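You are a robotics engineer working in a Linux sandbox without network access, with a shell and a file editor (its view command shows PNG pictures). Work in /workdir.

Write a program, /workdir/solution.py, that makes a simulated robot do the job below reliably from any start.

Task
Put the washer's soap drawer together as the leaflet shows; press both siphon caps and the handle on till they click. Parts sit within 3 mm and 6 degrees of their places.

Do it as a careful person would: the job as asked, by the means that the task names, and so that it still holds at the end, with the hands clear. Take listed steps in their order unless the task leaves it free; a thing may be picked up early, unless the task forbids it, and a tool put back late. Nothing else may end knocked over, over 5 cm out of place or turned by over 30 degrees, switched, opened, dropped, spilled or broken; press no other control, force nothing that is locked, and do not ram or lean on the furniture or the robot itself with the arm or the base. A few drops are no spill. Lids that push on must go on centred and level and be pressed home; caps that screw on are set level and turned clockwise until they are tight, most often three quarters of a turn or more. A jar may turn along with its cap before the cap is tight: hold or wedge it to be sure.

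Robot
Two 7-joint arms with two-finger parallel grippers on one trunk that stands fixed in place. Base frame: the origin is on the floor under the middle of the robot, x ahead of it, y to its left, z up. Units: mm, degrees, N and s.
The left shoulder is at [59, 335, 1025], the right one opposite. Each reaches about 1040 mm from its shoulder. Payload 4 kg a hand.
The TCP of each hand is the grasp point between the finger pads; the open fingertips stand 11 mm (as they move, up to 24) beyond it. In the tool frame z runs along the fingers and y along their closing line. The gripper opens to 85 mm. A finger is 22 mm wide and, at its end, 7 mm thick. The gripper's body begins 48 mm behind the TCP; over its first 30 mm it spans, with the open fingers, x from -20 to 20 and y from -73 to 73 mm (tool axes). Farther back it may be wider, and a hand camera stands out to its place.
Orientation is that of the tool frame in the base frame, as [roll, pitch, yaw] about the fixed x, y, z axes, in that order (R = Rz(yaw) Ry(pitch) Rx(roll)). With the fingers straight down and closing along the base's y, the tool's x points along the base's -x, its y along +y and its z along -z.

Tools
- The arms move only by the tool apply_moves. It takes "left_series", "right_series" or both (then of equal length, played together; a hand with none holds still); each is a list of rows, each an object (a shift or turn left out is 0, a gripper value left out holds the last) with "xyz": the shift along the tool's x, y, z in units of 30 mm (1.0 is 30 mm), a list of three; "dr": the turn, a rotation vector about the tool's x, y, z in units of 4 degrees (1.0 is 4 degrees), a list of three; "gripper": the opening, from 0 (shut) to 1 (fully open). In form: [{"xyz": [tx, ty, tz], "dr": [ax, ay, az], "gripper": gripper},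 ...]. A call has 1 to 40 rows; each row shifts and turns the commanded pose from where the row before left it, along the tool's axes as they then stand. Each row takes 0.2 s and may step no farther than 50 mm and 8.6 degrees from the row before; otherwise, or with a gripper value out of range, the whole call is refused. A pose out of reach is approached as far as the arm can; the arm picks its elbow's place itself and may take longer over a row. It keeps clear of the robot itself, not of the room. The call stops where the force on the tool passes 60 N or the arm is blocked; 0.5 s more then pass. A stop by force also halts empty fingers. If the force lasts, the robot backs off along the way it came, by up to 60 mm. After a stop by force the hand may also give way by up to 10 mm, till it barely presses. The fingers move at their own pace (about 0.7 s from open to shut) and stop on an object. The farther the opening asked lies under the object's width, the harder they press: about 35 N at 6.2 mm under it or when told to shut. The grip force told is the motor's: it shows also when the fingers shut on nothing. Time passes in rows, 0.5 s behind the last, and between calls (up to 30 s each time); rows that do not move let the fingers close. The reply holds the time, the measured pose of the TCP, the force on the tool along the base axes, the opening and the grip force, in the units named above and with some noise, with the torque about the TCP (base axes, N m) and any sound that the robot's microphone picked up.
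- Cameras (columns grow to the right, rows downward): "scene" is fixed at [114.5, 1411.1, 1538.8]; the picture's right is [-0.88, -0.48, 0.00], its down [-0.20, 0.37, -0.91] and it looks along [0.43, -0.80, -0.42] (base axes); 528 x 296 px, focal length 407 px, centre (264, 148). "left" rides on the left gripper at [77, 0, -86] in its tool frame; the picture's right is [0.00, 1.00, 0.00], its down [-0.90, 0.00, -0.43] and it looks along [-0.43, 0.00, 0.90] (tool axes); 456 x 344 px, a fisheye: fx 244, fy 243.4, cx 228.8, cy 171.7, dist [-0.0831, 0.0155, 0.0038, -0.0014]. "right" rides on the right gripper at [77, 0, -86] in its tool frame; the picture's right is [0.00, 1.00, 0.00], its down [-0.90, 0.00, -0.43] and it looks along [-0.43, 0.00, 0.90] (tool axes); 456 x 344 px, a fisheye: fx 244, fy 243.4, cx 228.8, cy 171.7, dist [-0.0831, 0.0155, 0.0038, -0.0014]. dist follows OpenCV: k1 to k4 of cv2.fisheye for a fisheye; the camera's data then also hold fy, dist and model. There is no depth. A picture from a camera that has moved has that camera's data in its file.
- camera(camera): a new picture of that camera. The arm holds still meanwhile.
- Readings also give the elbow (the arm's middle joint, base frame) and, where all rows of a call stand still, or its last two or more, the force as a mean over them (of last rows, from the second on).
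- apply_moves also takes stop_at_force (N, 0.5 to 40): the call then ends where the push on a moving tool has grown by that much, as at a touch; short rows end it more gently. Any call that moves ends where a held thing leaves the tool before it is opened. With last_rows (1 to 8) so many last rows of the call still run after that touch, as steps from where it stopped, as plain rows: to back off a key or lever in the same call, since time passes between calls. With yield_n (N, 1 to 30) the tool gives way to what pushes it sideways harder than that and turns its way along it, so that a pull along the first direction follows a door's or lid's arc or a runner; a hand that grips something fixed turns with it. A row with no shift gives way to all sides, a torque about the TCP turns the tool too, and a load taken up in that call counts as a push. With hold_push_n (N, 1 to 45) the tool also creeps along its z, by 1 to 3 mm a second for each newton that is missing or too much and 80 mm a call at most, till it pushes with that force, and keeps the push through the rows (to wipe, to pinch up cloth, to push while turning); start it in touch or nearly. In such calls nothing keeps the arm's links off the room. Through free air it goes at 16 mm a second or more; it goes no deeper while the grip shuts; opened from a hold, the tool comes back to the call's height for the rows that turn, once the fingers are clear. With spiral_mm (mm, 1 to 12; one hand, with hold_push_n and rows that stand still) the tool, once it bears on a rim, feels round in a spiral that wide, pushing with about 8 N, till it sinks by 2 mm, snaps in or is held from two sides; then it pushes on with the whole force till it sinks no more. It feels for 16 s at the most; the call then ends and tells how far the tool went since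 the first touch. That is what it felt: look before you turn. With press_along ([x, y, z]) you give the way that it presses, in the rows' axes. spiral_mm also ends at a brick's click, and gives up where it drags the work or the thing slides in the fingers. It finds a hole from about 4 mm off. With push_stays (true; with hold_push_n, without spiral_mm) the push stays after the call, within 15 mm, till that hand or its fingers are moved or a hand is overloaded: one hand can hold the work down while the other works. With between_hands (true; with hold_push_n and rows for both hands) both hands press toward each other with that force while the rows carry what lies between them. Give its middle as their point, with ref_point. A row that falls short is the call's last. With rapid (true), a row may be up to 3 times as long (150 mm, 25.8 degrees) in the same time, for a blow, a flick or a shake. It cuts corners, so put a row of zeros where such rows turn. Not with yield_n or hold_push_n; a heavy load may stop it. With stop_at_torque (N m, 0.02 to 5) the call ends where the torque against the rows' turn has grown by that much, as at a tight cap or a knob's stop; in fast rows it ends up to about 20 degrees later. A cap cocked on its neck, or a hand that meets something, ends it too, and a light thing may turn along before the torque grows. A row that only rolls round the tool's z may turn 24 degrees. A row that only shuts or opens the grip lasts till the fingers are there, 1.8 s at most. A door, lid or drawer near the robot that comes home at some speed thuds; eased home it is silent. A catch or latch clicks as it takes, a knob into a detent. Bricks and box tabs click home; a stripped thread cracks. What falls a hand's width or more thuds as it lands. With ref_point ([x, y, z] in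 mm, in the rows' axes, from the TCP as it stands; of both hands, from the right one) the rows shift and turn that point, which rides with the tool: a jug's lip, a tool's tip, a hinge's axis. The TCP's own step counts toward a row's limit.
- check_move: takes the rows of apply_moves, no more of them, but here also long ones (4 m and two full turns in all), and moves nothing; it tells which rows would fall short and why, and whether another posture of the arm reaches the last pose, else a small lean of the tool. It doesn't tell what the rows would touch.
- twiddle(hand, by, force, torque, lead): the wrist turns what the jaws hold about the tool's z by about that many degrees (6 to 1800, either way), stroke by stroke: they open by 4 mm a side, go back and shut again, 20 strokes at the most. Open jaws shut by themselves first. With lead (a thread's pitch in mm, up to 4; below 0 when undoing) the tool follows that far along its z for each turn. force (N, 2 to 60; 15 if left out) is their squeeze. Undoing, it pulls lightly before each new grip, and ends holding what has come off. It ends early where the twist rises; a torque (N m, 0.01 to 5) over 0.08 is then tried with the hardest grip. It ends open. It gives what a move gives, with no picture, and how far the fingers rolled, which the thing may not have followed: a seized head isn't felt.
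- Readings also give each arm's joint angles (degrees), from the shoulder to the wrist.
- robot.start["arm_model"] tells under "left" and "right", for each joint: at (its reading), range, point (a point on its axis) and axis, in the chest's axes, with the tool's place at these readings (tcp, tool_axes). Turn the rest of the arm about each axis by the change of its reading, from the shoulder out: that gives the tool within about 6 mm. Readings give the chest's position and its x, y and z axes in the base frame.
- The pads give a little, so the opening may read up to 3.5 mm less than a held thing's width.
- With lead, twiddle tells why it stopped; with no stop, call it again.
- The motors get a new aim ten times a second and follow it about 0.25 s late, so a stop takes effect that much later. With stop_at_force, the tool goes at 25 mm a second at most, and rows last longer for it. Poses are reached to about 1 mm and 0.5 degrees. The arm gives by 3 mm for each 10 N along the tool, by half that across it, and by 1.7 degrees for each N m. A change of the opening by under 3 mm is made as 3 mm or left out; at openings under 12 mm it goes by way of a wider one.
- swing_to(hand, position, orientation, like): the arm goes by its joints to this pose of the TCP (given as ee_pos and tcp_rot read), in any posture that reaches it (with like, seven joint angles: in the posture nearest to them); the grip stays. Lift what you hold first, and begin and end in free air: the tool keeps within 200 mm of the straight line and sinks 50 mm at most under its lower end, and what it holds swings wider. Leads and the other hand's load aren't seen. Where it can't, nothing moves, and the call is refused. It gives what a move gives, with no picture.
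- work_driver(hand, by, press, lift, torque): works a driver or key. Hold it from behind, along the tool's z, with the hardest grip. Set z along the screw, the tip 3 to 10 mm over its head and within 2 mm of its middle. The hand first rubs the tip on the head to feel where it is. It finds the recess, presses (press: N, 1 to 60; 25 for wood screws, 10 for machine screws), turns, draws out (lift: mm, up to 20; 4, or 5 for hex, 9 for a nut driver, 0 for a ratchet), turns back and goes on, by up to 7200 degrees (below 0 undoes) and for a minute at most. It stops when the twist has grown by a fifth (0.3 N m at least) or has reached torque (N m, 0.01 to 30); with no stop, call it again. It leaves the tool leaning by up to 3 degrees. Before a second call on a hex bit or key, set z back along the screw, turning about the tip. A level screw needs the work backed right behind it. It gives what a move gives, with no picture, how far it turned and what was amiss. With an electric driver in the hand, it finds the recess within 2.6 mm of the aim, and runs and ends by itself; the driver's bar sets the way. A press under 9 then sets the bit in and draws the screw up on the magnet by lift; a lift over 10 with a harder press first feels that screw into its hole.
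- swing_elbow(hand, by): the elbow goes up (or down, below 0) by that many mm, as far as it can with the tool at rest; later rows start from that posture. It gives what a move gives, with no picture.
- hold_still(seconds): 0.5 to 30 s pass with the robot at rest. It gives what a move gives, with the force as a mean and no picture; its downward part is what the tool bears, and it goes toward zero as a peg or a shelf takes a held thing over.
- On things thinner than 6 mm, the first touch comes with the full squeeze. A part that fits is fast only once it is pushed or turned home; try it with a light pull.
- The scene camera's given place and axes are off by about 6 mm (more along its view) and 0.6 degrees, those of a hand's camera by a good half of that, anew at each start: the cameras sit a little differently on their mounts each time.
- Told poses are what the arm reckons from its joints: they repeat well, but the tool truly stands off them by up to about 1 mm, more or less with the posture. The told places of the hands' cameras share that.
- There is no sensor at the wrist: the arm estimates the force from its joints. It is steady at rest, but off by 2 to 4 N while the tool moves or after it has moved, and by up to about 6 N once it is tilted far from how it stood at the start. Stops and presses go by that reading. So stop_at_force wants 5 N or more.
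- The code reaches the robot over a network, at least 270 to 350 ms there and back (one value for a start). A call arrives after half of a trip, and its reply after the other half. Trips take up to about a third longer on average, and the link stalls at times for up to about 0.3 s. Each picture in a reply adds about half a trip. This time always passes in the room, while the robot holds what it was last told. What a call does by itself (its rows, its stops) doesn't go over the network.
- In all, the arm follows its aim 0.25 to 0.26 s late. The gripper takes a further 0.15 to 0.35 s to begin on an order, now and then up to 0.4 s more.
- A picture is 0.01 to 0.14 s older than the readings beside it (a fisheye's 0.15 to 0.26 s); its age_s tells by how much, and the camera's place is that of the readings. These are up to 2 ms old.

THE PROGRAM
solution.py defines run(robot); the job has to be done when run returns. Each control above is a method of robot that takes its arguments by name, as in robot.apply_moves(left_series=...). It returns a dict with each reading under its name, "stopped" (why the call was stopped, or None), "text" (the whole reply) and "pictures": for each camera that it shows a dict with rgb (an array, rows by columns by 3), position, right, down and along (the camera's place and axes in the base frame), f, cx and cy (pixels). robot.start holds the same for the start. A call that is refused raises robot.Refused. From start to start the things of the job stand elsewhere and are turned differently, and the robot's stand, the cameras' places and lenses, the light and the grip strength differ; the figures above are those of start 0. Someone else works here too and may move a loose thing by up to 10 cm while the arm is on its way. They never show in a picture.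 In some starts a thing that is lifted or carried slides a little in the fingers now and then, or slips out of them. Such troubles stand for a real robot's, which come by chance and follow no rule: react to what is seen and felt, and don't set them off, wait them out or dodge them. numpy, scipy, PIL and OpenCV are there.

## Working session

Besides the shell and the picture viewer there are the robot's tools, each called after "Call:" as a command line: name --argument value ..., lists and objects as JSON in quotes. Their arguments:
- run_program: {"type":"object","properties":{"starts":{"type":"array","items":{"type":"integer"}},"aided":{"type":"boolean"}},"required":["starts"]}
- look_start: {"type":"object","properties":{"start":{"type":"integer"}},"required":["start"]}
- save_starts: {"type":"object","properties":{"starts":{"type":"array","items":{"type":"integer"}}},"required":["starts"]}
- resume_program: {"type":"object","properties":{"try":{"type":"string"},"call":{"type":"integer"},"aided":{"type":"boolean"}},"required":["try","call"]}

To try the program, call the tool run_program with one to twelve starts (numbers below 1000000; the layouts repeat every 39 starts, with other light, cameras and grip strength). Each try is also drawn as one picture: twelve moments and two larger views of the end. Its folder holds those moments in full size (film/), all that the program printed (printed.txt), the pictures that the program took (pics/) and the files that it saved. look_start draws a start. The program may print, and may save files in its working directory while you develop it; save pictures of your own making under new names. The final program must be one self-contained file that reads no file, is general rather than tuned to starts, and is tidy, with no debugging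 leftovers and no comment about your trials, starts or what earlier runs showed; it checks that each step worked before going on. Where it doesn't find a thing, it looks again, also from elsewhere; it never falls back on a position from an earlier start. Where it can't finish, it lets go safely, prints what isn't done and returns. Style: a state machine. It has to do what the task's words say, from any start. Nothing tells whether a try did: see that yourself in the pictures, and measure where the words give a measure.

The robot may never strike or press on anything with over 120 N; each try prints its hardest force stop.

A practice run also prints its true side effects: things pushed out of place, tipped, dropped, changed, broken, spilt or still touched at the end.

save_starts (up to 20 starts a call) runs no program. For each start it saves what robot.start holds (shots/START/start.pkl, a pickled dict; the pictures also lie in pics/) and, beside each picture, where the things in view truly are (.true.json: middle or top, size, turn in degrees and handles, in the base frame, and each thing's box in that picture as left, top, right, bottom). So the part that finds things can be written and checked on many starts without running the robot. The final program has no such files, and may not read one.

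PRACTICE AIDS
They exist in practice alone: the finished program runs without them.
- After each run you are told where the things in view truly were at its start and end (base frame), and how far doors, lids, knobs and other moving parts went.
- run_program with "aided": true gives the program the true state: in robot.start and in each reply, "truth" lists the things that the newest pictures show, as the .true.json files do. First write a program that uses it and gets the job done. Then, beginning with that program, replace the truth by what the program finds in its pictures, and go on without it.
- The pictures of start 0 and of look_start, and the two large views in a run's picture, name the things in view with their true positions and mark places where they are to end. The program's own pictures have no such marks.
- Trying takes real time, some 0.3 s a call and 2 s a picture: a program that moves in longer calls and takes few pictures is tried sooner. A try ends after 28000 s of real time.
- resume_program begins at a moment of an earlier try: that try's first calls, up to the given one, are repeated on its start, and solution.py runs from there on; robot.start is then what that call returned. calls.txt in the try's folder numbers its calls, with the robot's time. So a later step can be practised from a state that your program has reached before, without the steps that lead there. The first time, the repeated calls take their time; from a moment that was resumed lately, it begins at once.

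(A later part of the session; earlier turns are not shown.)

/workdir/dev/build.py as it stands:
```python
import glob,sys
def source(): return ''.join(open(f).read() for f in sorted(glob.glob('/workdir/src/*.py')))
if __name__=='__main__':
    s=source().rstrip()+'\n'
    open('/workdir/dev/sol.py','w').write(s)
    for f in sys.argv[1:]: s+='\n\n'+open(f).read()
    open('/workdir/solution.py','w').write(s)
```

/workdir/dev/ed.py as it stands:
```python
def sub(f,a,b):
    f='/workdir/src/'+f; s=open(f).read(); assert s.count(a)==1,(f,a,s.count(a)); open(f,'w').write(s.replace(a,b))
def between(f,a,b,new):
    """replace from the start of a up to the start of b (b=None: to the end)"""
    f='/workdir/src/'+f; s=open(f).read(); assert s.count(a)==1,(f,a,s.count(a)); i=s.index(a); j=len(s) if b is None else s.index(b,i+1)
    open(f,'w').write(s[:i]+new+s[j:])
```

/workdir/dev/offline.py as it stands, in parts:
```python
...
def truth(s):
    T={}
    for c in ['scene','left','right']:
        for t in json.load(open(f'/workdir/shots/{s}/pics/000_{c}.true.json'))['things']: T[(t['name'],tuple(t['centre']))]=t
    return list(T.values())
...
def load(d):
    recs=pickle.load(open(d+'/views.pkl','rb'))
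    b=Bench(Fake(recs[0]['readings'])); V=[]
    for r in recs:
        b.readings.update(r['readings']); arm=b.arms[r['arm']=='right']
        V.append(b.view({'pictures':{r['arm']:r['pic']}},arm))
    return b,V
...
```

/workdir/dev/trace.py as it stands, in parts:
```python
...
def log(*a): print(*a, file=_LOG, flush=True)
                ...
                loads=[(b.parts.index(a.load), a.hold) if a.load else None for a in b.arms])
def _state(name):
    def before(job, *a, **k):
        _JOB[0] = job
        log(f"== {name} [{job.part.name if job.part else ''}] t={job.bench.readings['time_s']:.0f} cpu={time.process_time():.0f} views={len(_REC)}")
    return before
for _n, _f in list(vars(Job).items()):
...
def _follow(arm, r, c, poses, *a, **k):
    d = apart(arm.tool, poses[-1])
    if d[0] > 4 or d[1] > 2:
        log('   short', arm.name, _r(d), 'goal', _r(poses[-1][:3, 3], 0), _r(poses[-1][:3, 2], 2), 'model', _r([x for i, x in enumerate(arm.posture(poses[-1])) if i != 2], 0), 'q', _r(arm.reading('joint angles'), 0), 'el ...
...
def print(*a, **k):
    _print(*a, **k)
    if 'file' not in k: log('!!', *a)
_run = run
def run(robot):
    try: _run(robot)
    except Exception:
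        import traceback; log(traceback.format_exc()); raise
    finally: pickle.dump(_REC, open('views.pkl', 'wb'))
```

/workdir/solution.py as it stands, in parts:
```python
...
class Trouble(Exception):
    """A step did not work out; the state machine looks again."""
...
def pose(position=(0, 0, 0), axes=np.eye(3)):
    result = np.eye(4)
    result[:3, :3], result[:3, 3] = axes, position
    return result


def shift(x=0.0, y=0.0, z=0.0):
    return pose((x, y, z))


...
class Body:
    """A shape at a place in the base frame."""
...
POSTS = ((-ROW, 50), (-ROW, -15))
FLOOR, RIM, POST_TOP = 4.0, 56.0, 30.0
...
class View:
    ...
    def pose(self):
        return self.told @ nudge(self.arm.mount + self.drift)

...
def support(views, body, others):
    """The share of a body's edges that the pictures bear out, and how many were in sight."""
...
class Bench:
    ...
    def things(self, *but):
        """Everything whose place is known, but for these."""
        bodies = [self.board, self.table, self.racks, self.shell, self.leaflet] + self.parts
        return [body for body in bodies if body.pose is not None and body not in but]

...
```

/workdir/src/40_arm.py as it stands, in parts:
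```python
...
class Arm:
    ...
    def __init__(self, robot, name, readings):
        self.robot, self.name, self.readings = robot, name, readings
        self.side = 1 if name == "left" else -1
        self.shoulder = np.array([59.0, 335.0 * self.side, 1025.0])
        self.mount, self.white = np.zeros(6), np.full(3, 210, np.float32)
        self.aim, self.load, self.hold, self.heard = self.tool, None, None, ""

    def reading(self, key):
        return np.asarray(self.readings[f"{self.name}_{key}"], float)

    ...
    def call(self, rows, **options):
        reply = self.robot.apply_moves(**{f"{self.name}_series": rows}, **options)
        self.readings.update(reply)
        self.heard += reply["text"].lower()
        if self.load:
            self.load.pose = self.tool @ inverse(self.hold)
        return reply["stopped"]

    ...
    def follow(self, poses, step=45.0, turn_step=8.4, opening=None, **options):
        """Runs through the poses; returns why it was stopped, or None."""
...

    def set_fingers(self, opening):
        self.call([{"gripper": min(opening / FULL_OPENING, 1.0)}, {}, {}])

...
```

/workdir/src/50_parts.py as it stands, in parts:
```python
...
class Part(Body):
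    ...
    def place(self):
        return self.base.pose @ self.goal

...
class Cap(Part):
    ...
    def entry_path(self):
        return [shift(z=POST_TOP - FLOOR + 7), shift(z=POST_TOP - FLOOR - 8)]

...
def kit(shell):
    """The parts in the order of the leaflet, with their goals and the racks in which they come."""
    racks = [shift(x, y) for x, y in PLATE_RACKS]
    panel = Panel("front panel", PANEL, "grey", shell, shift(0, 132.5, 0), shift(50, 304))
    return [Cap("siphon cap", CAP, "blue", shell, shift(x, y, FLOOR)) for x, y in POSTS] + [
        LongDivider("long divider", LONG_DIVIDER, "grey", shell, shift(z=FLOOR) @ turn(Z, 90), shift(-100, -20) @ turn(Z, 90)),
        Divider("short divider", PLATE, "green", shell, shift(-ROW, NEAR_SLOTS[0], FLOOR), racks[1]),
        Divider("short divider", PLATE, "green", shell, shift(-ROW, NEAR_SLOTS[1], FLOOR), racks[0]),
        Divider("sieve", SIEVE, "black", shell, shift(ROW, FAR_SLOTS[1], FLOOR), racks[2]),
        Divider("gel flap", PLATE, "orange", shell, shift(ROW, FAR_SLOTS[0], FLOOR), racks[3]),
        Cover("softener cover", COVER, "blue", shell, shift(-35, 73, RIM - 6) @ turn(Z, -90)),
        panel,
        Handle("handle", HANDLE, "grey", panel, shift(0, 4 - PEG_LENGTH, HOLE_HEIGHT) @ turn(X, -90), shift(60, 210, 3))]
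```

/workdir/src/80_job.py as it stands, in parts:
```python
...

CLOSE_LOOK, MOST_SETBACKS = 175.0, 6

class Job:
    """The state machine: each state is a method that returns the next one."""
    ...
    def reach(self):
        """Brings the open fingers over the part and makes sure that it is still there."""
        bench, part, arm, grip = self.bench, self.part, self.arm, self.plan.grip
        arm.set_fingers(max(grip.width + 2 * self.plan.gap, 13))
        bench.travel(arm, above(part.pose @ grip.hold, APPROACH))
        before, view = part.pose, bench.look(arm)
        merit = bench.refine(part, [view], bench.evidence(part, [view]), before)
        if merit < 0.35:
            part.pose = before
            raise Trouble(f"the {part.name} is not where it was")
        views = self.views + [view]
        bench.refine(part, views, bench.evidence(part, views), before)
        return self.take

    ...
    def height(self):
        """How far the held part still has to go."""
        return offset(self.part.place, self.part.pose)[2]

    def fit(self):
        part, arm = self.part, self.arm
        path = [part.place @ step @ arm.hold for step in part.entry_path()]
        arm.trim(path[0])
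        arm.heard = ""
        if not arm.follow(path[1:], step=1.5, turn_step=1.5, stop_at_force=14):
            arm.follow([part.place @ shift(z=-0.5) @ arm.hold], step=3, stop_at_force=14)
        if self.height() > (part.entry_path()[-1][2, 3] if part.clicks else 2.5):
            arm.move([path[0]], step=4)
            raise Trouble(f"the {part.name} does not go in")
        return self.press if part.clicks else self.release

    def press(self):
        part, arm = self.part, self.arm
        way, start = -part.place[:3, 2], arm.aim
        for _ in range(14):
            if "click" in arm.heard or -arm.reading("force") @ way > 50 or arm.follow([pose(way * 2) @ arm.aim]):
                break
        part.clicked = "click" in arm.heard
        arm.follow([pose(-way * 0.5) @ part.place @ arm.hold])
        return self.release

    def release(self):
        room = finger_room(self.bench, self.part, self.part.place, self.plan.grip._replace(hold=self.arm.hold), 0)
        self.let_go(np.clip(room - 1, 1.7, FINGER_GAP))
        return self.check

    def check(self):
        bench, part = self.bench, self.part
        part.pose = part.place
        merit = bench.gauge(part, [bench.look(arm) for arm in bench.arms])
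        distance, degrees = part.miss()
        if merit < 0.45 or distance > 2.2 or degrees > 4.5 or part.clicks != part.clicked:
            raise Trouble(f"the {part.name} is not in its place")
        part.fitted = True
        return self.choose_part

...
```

View /workdir/start0/pics/000_scene.png

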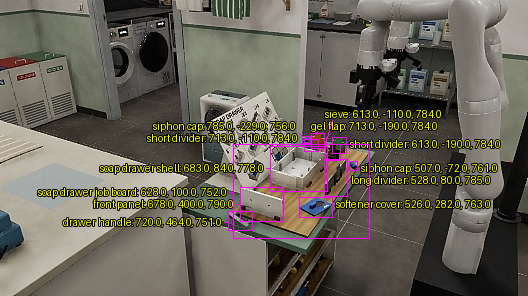

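```bash
cd /workdir/dev; cat > t_lay.py <<'E'
from offline import *
for s in range(29):
    T=truth(s); bd=[t for t in T if 'board' in t['name']][0]; c=np.array(bd['centre'])
    print(s,c[:2],bd.get('turn'), [(t['name'].split()[-1],(np.array(t['centre'])-[c[0],c[1],750]).astype(int).tolist()) for t in T if any(k in t['name'] for k in('cap','handle','cover'))])
print(T[0])
E
python3 t_lay.py; ./lg 011_start4 | head -60
```

```text
0 [628. 100.] None [('cover', [-102, 182, 13]), ('cap', [-121, -172, 11]), ('cap', [157, -329, 6]), ('handle', [92, 364, 1])]
1 [628. -50.] None [('cover', [-85, 199, 13]), ('cap', [-60, 69, 11]), ('cap', [8, -367, 1]), ('handle', [109, 209, 8])]
2 [628. -50.] None [('cover', [-95, 226, 13]), ('cap', [-68, -239, 11]), ('cap', [-130, -372, 1]), ('handle', [101, 354, 3])]
3 [628.   0.] None [('cover', [-89, 190, 13]), ('cap', [-9, -360, 1]), ('cap', [45, -242, 11]), ('handle', [-100, 344, 7])]
4 [528.  50.] None [('cover', [-95, 226, 13]), ('cap', [-51, -41, 11]), ('cap', [-60, -364, 1]), ('handle', [-30, 228, 8])]
5 [478.  50.] None [('cover', [-101, 188, 13]), ('cap', [162, -325, 1]), ('cap', [46, -362, 1]), ('handle', [63, 149, 8])]
6 [528. 100.] None [('cover', [-70, 180, 13]), ('cap', [1, -360, 1]), ('cap', [-109, -326, 11]), ('handle', [77, 243, 8])]
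7 [578. -50.] None [('cover', [-57, 184, 13]), ('cap', [21, -370, 1]), ('cap', [113, -363, 1]), ('handle', [-53, -14, 8])]
8 [628.  50.] None [('cover', [-73, 173, 13]), ('cap', [-37, -331, 11]), ('cap', [21, -260, 11]), ('handle', [-40, 249, 8])]
9 [ 628. -100.] None [('cover', [-96, 283, 13]), ('cap', [59, -323, 11]), ('cap', [95, -258, 11]), ('handle', [88, 171, 8])]
10 [478. -50.] None [('cover', [-97, 166, 13]), ('cap', [-139, -69, 11]), ('cap', [-122, -364, 1]), ('handle', [-105, 258, 8])]
11 [528.   0.] None [('cover', [-95, 226, 13]), ('cap', [5, -333, 10]), ('cap', [-134, -287, 11]), ('handle', [18, 171, 8])]
12 [478.  50.] None [('cover', [-107, 328, 11]), ('cap', [-48, 115, 11]), ('cap', [-51, -250, 11]), ('handle', [14, 221, 8])]
13 [528.   0.] None [('cover', [-75, 210, 13]), ('cap', [-130, -332, 11]), ('cap', [-43, -85, 11]), ('handle', [60, 210, 20])]
14 [ 478. -100.] None [('cover', [-98, 272, 13]), ('cap', [-81, -374, 1]), ('cap', [34, -239, 11]), ('handle', [10, 177, 8])]
15 [628.   0.] None [('cover', [-93, 169, 13]), ('cap', [-46, -362, 1]), ('cap', [-135, -172, 11]), ('handle', [-76, 315, 8])]
16 [578.  50.] None [('cover', [-91, 292, 13]), ('cap', [117, -370, 1]), ('cap', [82, -248, 11]), ('handle', [-54, 174, 8])]
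17 [578. -50.] None [('cover', [-109, 209, 13]), ('cap', [4, -356, 6]), ('cap', [-46, -120, 11]), ('handle', [20, 205, 17])]
18 [428.  50.] None [('cover', [-95, 226, 13]), ('cap', [-77, -262, 11]), ('cap', [119, -328, 11]), ('handle', [-61, 21, 8])]
19 [ 578. -100.] None [('cover', [-62, 181, 13]), ('cap', [-68, -374, 1]), ('cap', [-5, -366, 1]), ('handle', [-96, 301, 8])]
20 [428.  50.] None [('cover', [-91, 209, 13]), ('cap', [8, -337, 11]), ('cap', [110, -361, 1]), ('handle', [29, 187, 8])]
21 [528.  50.] None [('cover', [-45, 221, 13]), ('cap', [-83, -259, 11]), ('cap', [-64, -372, 1]), ('handle', [82, 170, 8])]
22 [478. -50.] None [('cover', [-100, 150, 13]), ('cap', [75, -339, 11]), ('cap', [-28, -355, 6]), ('handle', [-63, -8, 8])]
23 [578.  50.] None [('cover', [-63, 188, 13]), ('cap', [-78, -244, 11]), ('cap', [-43, -169, 11]), ('handle', [132, 269, 8])]
24 [528.  50.] None [('cover', [-115, 229, 13]), ('cap', [-62, 66, 11]), ('cap', [-74, -234, 11]), ('handle', [-12, 176, 8])]
25 [528.  50.] None [('cover', [-116, 194, 13]), ('cap', [-60, -2, 11]), ('cap', [-111, -333, 10]), ('handle', [12, 180, 11])]
26 [478.  50.] None [('cover', [-56, 236, 13]), ('cap', [96, -337, 11]), ('cap', [215, -280, 1]), ('handle', [78, 215, 17])]
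27 [528.   0.] None [('cover', [-79, 195, 13]), ('cap', [-61, -367, 1]), ('cap', [-102, -252, 11]), ('handle', [109, 210, 17])]
28 [528.   0.] None [('cover', [-95, 226, 13]), ('cap', [-16, -374, 1]), ('cap', [70, -331, 11]), ('handle', [33, 230, 11])]
{'name': 'long divider', 'centre': [428.0, -20.0, 785.0], 'size': [231.0, 16.0, 70.0], 'yaw': -90.0, 'tilt': 0, 'foot_top_z': [750.0, 820.0], 'box': [307, 85, 414, 113]}
== find [siphon cap] t=70 cpu=47 views=12
  spot siphon cap True [-60.1, -364.2, -0.5] [0.02, 1.0, 0.06] [0.88] [0.2, 0.0, -1.3] [12, 13]
  bore 12 0.0
  bore 13 0.0
!! find: it is not plain which end of the cap is open
== find [siphon cap] t=122 cpu=52 views=14
  spot siphon cap True [-59.3, -363.1, -1.6] [0.0, 1.0, 0.03] [0.94] [1.1, 1.1, -2.4] [14, 15]
  bore 14 0.0
  bore 15 1.0
  plan right shift w 22.0 tilts [14.0, 15.0] slack [3.0, 31.0] room [8.0, 8.0] to [-81.0, -250.0, 11.0]
== reach [siphon cap] t=139 cpu=61 views=16
  reach [0.9, 0.92] [-0.1, -0.0, 0.2, -0.1, 0.0, -0.0] [1.0, 1.3, -2.4]
== take [siphon cap] t=151 cpu=62 views=17
== set_down [siphon cap] t=163 cpu=62 views=17
== find [siphon cap] t=184 cpu=63 views=17
  spot siphon cap True [-100.2, -251.5, 9.1] [0.0, 1.0, 0.01] [0.91] [-0.9, 0.8, -1.7] [17, 18]
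  bore 17 0.0
  bore 18 1.0
  plan left shift w 22.0 tilts [39.0, 52.0] slack [23.0, 27.0] room [8.0, 8.0] to [-100.0, -250.0, 0.0]
== reach [siphon cap] t=193 cpu=69 views=19
  reach [0.9, 0.9] [-0.5, -0.3, -0.1, -0.1, -0.1, -0.0] [-0.8, 0.3, -1.4]
== take [siphon cap] t=211 cpu=71 views=20
== set_down [siphon cap] t=223 cpu=71 views=20
== find [siphon cap] t=248 cpu=71 views=20
  spot siphon cap True [-101.5, -249.8, 17.0] [-0.02, 0.01, -1.0] [0.99] [-0.2, -0.6, -1.8] [20, 21]
  bore 20 1.0
  bore 21 1.0
  plan right final w 22.0 tilts [11.0, 10.0] slack [23.0, 28.0] room [8.0, 6.8] to [21.0, 30.0, 4.0]
== reach [siphon cap] t=261 cpu=77 views=22
  reach [1.0, 0.92] [-0.8, 0.3, -0.2, 0.5, 0.8, 0.0] [0.2, -0.1, -2.0]
== take [siphon cap] t=278 cpu=79 views=23
== aim [siphon cap] t=291 cpu=79 views=23
  gauge siphon cap 0.69 moved [0.9, -1.5, 2.0, 2.3, -0.9, 0.0] to place [-0.0, -1.7, 40.3, 2.5, -0.6, 0.1] shell [-0.1, 0.1, -0.2, -0.0, -0.0, 0.1] [-0.3, -1.2, -0.7] [23, 24]
== fit [siphon cap] t=301 cpu=81 views=25
   call r 3  F [1.0, 1.0, 0.0] open 21.6 40.8 [-0.5, 0.6, 33.0, 0.1, -0.1, 0.1] 
   call r 3  F [0.0, 0.0, 0.0] open 21.6 40.3 [-0.5, 0.3, 32.9, -0.2, 0.3, -0.4] 
   call r 3  F [-0.0, 0.0, 0.0] open 21.6 40.4 [0.3, -0.8, 33.1, 0.1, -0.1, 0.1] 
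   call r 12 {'stop_at_force': 14} F [0.0, 0.0, 0.0] open 21.6 40.8 [0.7, -0.4, 17.9, 0.0, -0.2, 0.2] 
   call r 9 {'stop_at_force': 14} F [0.0, -3.0, 7.0] open 21.6 41.1 [0.6, -0.3, 3.3, 0.1, -0.2, 0.1] 
== press [siphon cap] t=312 cpu=81 views=25
   call r 3  F [0.0, -4.0, 9.0] open 21.6 40.4 [0.6, -0.2, 3.2, 0.1, -0.2, 0.1] 
   short right [5.7, 0.3] goal [552.0, 82.0, 795.0] [-0.16, 0.05, -0.99] model [680.0, 76.0, 68.0] q [31.0, 64.0, -15.0, 46.0, 6.0, 76.0, -70.0] elbow [387.0, -138.0, 1208.0]
   call r 3  F [-1.0, -5.0, 12.0] open 21.6 40.6 [0.6, -0.2, 3.1, 0.1, -0.2, 0.1] 
   short right [7.6, 0.3] goal [552.0, 82.0, 793.0] [-0.16, 0.05, -0.99] model [680.0, 76.0, 68.0] q [31.0, 64.0, -15.0, 46.0, 6.0, 76.0, -70.0] elbow [387.0, -138.0, 1207.0]
   call r 3  F [-2.0, -6.0, 14.0] open 21.6 40.5 [0.6, -0.1, 2.9, 0.1, -0.2, 0.1] 
   short right [9.4, 0.3] goal [552.0, 82.0, 791.0] [-0.16, 0.05, -0.99] model [680.0, 76.0, 68.0] q [31.0, 64.0, -15.0, 46.0, 6.0, 76.0, -70.0] elbow [387.0, -138.0, 1207.0]
   call r 3  F [-4.0, -8.0, 16.0] open 21.6 41.0 [0.6, -0.1, 1.9, 0.4, -0.3, 0.1] heard: snap
   short right [10.4, 0.5] goal [552.0, 82.0, 789.0] [-0.16, 0.05, -0.99] model [680.0, 76.0, 68.0] q [31.0, 64.0, -15.0, 47.0, 6.0, 75.0, -70.0] elbow [388.0, -140.0, 1208.0]
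   call r 3  F [-4.0, -8.0, 19.0] open 21.6 40.7 [0.7, -0.0, 1.9, 0.4, -0.3, 0.1] 
   short right [12.4, 0.5] goal [552.0, 82.0, 787.0] [-0.16, 0.05, -0.99] model [680.0, 75.0, 68.0] q [31.0, 64.0, -15.0, 47.0, 6.0, 75.0, -70.0] elbow [388.0, -140.0, 1208.0]
   call r 3  F [-4.0, -9.0, 22.0] open 21.6 41.3 [0.7, 0.1, 1.9, 0.4, -0.3, 0.2] 
   short right [14.4, 0.5] goal [552.0, 82.0, 785.0] [-0.16, 0.05, -0.99] model [679.0, 75.0, 68.0] q [31.0, 64.0, -15.0, 46.0, 6.0, 76.0, -70.0] elbow [388.0, -139.0, 1208.0]
   call r 3  F [-6.0, -10.0, 25.0] open 21.6 40.8 [0.8, 0.2, 1.9, 0.4, -0.2, 0.2] 
   short right [16.4, 0.5] goal [552.0, 82.0, 783.0] [-0.16, 0.05, -0.99] model [679.0, 75.0, 68.0] q [31.0, 64.0, -15.0, 46.0, 5.0, 76.0, -70.0] elbow [388.0, -140.0, 1207.0]
   call r 3  F [-6.0, -10.0, 27.0] open 21.6 40.7 [0.9, 0.4, 1.9, 0.5, -0.2, 0.2] 
   short right [18.4, 0.6] goal [552.0, 82.0, 781.0] [-0.16, 0.05, -0.99] model [679.0, 75.0, 68.0] q [31.0, 64.0, -15.0, 46.0, 5.0, 75.0, -70.0] elbow [388.0, -140.0, 1207.0]
   call r 3  F [-8.0, -11.0, 31.0] open 21.6 40.7 [1.1, 0.7, 1.8, 0.5, -0.2, 0.2] 
   short right [20.3, 0.6] goal [552.0, 82.0, 779.0] [-0.16, 0.05, -0.99] model [679.0, 75.0, 68.0] q [31.0, 64.0, -15.0, 46.0, 5.0, 75.0, -70.0] elbow [388.0, -139.0, 1207.0]
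   call r 3  F [-7.0, -11.0, 33.0] open 21.6 40.9 [1.3, 0.8, 1.7, 0.6, -0.4, 0.2] 
   short right [22.3, 0.7] goal [552.0, 82.0, 777.0] [-0.16, 0.05, -0.99] model [679.0, 74.0, 68.0] q [31.0, 64.0, -15.0, 47.0, 5.0, 75.0, -70.0] elbow [388.0, -140.0, 1208.0]
```

```bash
cd /workdir/dev; head -30 ../runs/011_start4/calls.txt; ls ../runs/011_start4; grep -n "heard" ../runs/0*/log.txt | cut -c1-200 | head; cat ../runs/011_start4/printed.txt
```

```text
1 5.2 s apply_moves
2 5.6 s camera
3 11.8 s apply_moves
4 12.2 s camera
5 19.2 s apply_moves
6 22.3 s apply_moves
7 22.6 s camera
8 26.3 s apply_moves
9 26.6 s camera
10 34.8 s apply_moves
11 35.2 s camera
12 39.2 s apply_moves
13 39.5 s camera
14 45.7 s apply_moves
15 46.0 s camera
16 53.4 s apply_moves
17 56.7 s apply_moves
18 57.0 s camera
19 60.4 s apply_moves
20 60.8 s camera
21 70.2 s apply_moves
22 70.5 s camera
23 106.9 s apply_moves
24 107.3 s camera
25 116.3 s apply_moves
26 121.5 s apply_moves
27 121.9 s camera
28 132.9 s apply_moves
29 133.2 s camera
30 139.0 s apply_moves
calls.txt
film
film.png
log.txt
pics
printed.txt
solution.py
views.pkl
../runs/011_start4/log.txt:83:   call r 3  F [-4.0, -8.0, 16.0] open 21.6 41.0 [0.6, -0.1, 1.9, 0.4, -0.3, 0.1] heard: snap
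find: it is not plain which end of the cap is open
check: the siphon cap is not in its place
Not done: siphon cap, siphon cap, long divider, short divider, short divider, sieve, gel flap, softener cover, front panel, handle
```

```bash
cd /workdir/dev; python3 - <<'E'
from ed import *
s=open('trace.py').read()
s=s.replace('''        log(f"== {name} [{job.part.name if job.part else ''}] t={job.bench.readings['time_s']:.0f} cpu={time.process_time():.0f} views={len(_REC)}")
''','''        _STATES.append((_CALLS[0], name, _freeze(job)))
        log(f"== {name} [{job.part.name if job.part else ''}] t={job.bench.readings['time_s']:.0f} cpu={time.process_time():.0f} views={len(_REC)} call={_CALLS[0]}")
''')
s=s.replace('''def _state(name):''','''import io, base64
_STATES = []; _CALLS = [0]
def _objects(job):
    b = job.bench
    return [job, b, *b.arms, b.board, b.table, b.racks, b.shell, b.leaflet, b.surrounds, *b.parts]
def _freeze(job):
    objs = _objects(job)
    class P(pickle.Pickler):
        def persistent_id(self, o):
            for i, x in enumerate(objs):
                if o is x: return ('obj', i)
            if isinstance(o, tuple) and hasattr(o, '_fields'): return ('nt', type(o).__name__, tuple(o))
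            if isinstance(o, View): return ('none',)
    f = io.BytesIO()
    P(f).dump([{k: v for k, v in vars(o).items() if k not in ('robot', 'readings', 'shape', 'views', 'goal', 'rack', 'base', 'name', 'colour', 'parts', 'arms')} for o in objs])
    return f.getvalue()
def _thaw(job, data):
    objs = _objects(job)
    class U(pickle.Unpickler):
        def persistent_load(self, t):
            return objs[t[1]] if t[0] == 'obj' else globals()[t[1]](*t[2]) if t[0] == 'nt' else None
    for o, d in zip(objs, U(io.BytesIO(data)).load()): vars(o).update(d)
class _Counted:
    def __init__(self, robot): self._r = robot
    def __getattr__(self, k):
        f = getattr(self._r, k)
        if k in ('start', 'Refused'): return f
        def g(*a, **kw):
            _CALLS[0] += 1
            return f(*a, **kw)
        return g
def _state(name):''')
s=s.replace('''    try: _run(robot)
''','''    robot = _Counted(robot)
    try:
        if 'RESUME' in globals():
            _CALLS[0] = RESUME[0]; job = Job(robot); _thaw(job, base64.b64decode(RESUME[2])); job.setbacks = 0
            globals().get('TWEAK', lambda job: None)(job)
            job.survey = getattr(job, RESUME[1]); job.run()
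        else: _run(robot)
''')
s=s.replace('''    finally: pickle.dump(_REC, open('views.pkl', 'wb'))''','''    finally: pickle.dump(_REC, open('views.pkl', 'wb')); pickle.dump(_STATES, open('states.pkl', 'wb'))''')
s=s.replace("if d[0] > 4 or d[1] > 2:","if (d[0] > 4 or d[1] > 2) and sys._getframe(2).f_code.co_name not in ('press', 'push'):")
open('trace.py','w').write(s)
open('resume.py','w').write('''"""python3 resume.py RUN CALL STATE [extra.py]: debug build that goes on from that state"""
import sys,glob,pickle,base64,subprocess
run,call,state=sys.argv[1],int(sys.argv[2]),sys.argv[3]
S=[s for s in pickle.load(open(glob.glob('/workdir/runs/*'+run)[0]+'/states.pkl','rb')) if s[0]==call and s[1]==state][-1]
subprocess.run(['python3','build.py','trace.py']+sys.argv[4:])
open('/workdir/solution.py','a').write('\\nRESUME=%r\\n'%((call,state,base64.b64encode(S[2]).decode()),))
''')
sub('40_arm.py','''        self.aim, self.load, self.hold, self.heard = self.tool, None, None, ""
''','''        self.aim, self.load, self.hold, self.clicks = self.tool, None, None, 0
''')
sub('40_arm.py','''        self.heard += reply["text"].lower()
''','''        self.clicks += any("heard" in line and ("snap" in line or "click" in line) for line in reply["text"].splitlines())
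''')
sub('40_arm.py','''    def set_fingers(self, opening):''','''    def push(self, way, force, depth=45.0):
        """Pushes harder step by step, giving way to the side, till something clicks; then it eases off."""
        rest, clicks, start = self.reading("force"), self.clicks, self.tool
        for _ in range(20):
            felt = self.reading("force") - rest
            if self.clicks > clicks or -felt @ way > force or (self.tool - start)[:3, 3] @ way > depth:
                break
            if self.follow([pose(3 * way + 0.3 * (felt - way * (felt @ way))) @ self.aim]):
                break
        self.follow([self.tool], step=8)
        return self.clicks > clicks

    def set_fingers(self, opening):''')
between('80_job.py','    def press(self):','    def release','''    def press(self):
        part, arm = self.part, self.arm
        part.clicked = part.clicked or arm.push(-part.place[:3, 2], 45, self.height() + 2)
        return self.release

''')
sub('80_job.py','''        arm.heard = ""
        if not arm.follow(path[1:], step=1.5, turn_step=1.5, stop_at_force=14):
            arm.follow([part.place @ shift(z=-0.5) @ arm.hold], step=3, stop_at_force=14)
''','''        clicks = arm.clicks
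        if not arm.follow(path[1:], step=1.5, turn_step=1.5, stop_at_force=14):
            arm.follow([part.place @ shift(z=-0.5) @ arm.hold], step=3, stop_at_force=14)
        part.clicked = part.clicks and arm.clicks > clicks
''')
sub('50_parts.py','shift(x, y, FLOOR)) for x, y in POSTS]','shift(x, y, FLOOR + 2)) for x, y in POSTS]')
sub('50_parts.py','return [shift(z=POST_TOP - FLOOR + 7), shift(z=POST_TOP - FLOOR - 8)]','return [shift(z=POST_TOP - FLOOR + 5), shift(z=POST_TOP - FLOOR - 10)]')
sub('80_job.py','''        if merit < 0.35:
''','''        if merit < 0.35 and support([view], Body(part.shape, before), bench.things(part))[1] > 45:
''')
sub('80_job.py','''        if merit < 0.45 or distance > 2.2 or degrees > 4.5 or part.clicks != part.clicked:
            raise Trouble(f"the {part.name} is not in its place")''','''        if merit < 0.45 or distance > 2.2 or degrees > 4.5 or part.clicks != part.clicked:
            print(f"the {part.name} is not in its place")''')
sub('80_job.py','175.0, 6','175.0, 10')
E
python3 build.py trace.py; cd ..; python3 -c "import solution"; rm -f log.txt
```

```text
(no output)
```

Call:
run_program --starts '[23,9]' --aided true

```text
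start 23: the program ran to its end; ended at 866 s after 339 calls; force stops 0; side effects: soapdrawer flap is still touched; picture: runs/012_start23/film.png
truly, at the start (base frame, mm): long divider middle [478.0, 30.0, 785.0], turned -90.0 degrees; short divider middle [663.0, -160.0, 784.0], turned -90.0 degrees; gel flap middle [663.0, -240.0, 784.0], turned -90.0 degrees; sieve middle [563.0, -160.0, 784.0], turned -90.0 degrees; short divider middle [563.0, -240.0, 784.0], turned -90.0 degrees; softener cover middle [515.0, 238.0, 763.0], turned 10.0 degrees; front panel middle [628.0, 350.0, 790.0], turned 180.0 degrees; siphon cap middle [500.0, -194.0, 761.0], turned -13.0 degrees; siphon cap middle [535.0, -119.0, 761.0], turned 76.0 degrees; drawer handle middle [710.0, 319.0, 758.0], turned 180.0 degrees; soap drawer shell middle [633.0, 34.0, 778.0], turned -90.0 degrees; soap drawer job board middle [578.0, 50.0, 752.0], turned -90.0 degrees; soap drawer leaflet middle [835.0, 50.0, 873.0], turned -90.0 degrees
truly, at the end (base frame, mm): long divider middle [632.0, 29.0, 789.0], turned -90.0 degrees; short divider middle [598.0, 50.0, 788.0], turned -89.0 degrees; gel flap middle [378.0, -561.0, 1001.0], turned -60.0 degrees; sieve middle [667.0, -55.0, 788.0], turned -90.0 degrees; short divider middle [599.0, -21.0, 788.0], turned -90.0 degrees; softener cover middle [515.0, 238.0, 763.0], turned 10.0 degrees; front panel middle [628.0, 350.0, 790.0], turned 180.0 degrees; siphon cap middle [599.0, 79.0, 775.0], turned 90.0 degrees; siphon cap middle [599.0, 14.0, 775.0], turned -17.0 degrees; drawer handle middle [710.0, 319.0, 758.0], turned 180.0 degrees
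fit: the siphon cap does not go in
fit: the siphon cap does not go in
reach: the sieve is not where it was
reach: the sieve is not where it was
reach: the sieve is not where it was
reach: the gel flap is not where it was
aim: the right hand did not get to its place (out of reach)
aim: the right hand did not get to its place (out of reach)
aim: the right hand did not get to its place (out of reach)
aim: the right hand did not get to its place (out of reach)
Not done: gel flap, softener cover, front panel, handle

start 9: the program ran to its end; ended at 984 s after 338 calls; force stops 0; side effects: none; picture: runs/012_start9/film.png
truly, at the start (base frame, mm): long divider middle [528.0, -120.0, 785.0], turned -90.0 degrees; short divider middle [713.0, -310.0, 784.0], turned -90.0 degrees; gel flap middle [713.0, -390.0, 784.0], turned -90.0 degrees; sieve middle [613.0, -310.0, 784.0], turned -90.0 degrees; short divider middle [613.0, -390.0, 784.0], turned -90.0 degrees; softener cover middle [532.0, 183.0, 763.0], turned 177.0 degrees; front panel middle [678.0, 200.0, 790.0], turned 180.0 degrees; siphon cap middle [687.0, -423.0, 761.0], turned 16.0 degrees; siphon cap middle [723.0, -358.0, 761.0], turned -159.0 degrees; drawer handle middle [716.0, 71.0, 758.0], turned 178.0 degrees; soap drawer shell middle [683.0, -116.0, 778.0], turned -90.0 degrees; soap drawer job board middle [628.0, -100.0, 752.0], turned -90.0 degrees; soap drawer leaflet middle [886.0, -90.0, 873.0], turned -90.0 degrees
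truly, at the end (base frame, mm): long divider middle [588.0, -121.0, 781.0], turned -91.0 degrees; short divider middle [713.0, -310.0, 784.0], turned -90.0 degrees; gel flap middle [713.0, -390.0, 784.0], turned -90.0 degrees; sieve middle [613.0, -310.0, 784.0], turned -90.0 degrees; short divider middle [613.0, -390.0, 784.0], turned -90.0 degrees; softener cover middle [532.0, 183.0, 763.0], turned 177.0 degrees; front panel middle [678.0, 200.0, 790.0], turned 180.0 degrees; siphon cap middle [648.0, -70.0, 775.0], turned 149.0 degrees; siphon cap middle [648.0, -135.0, 775.0], turned -8.0 degrees; drawer handle middle [716.0, 71.0, 758.0], turned 178.0 degrees
aim: the long divider left the fingers
search: the left hand did not get to its place (out of reach)
Not done: long divider, short divider, short divider, sieve, gel flap, softener cover, front panel, handle
```

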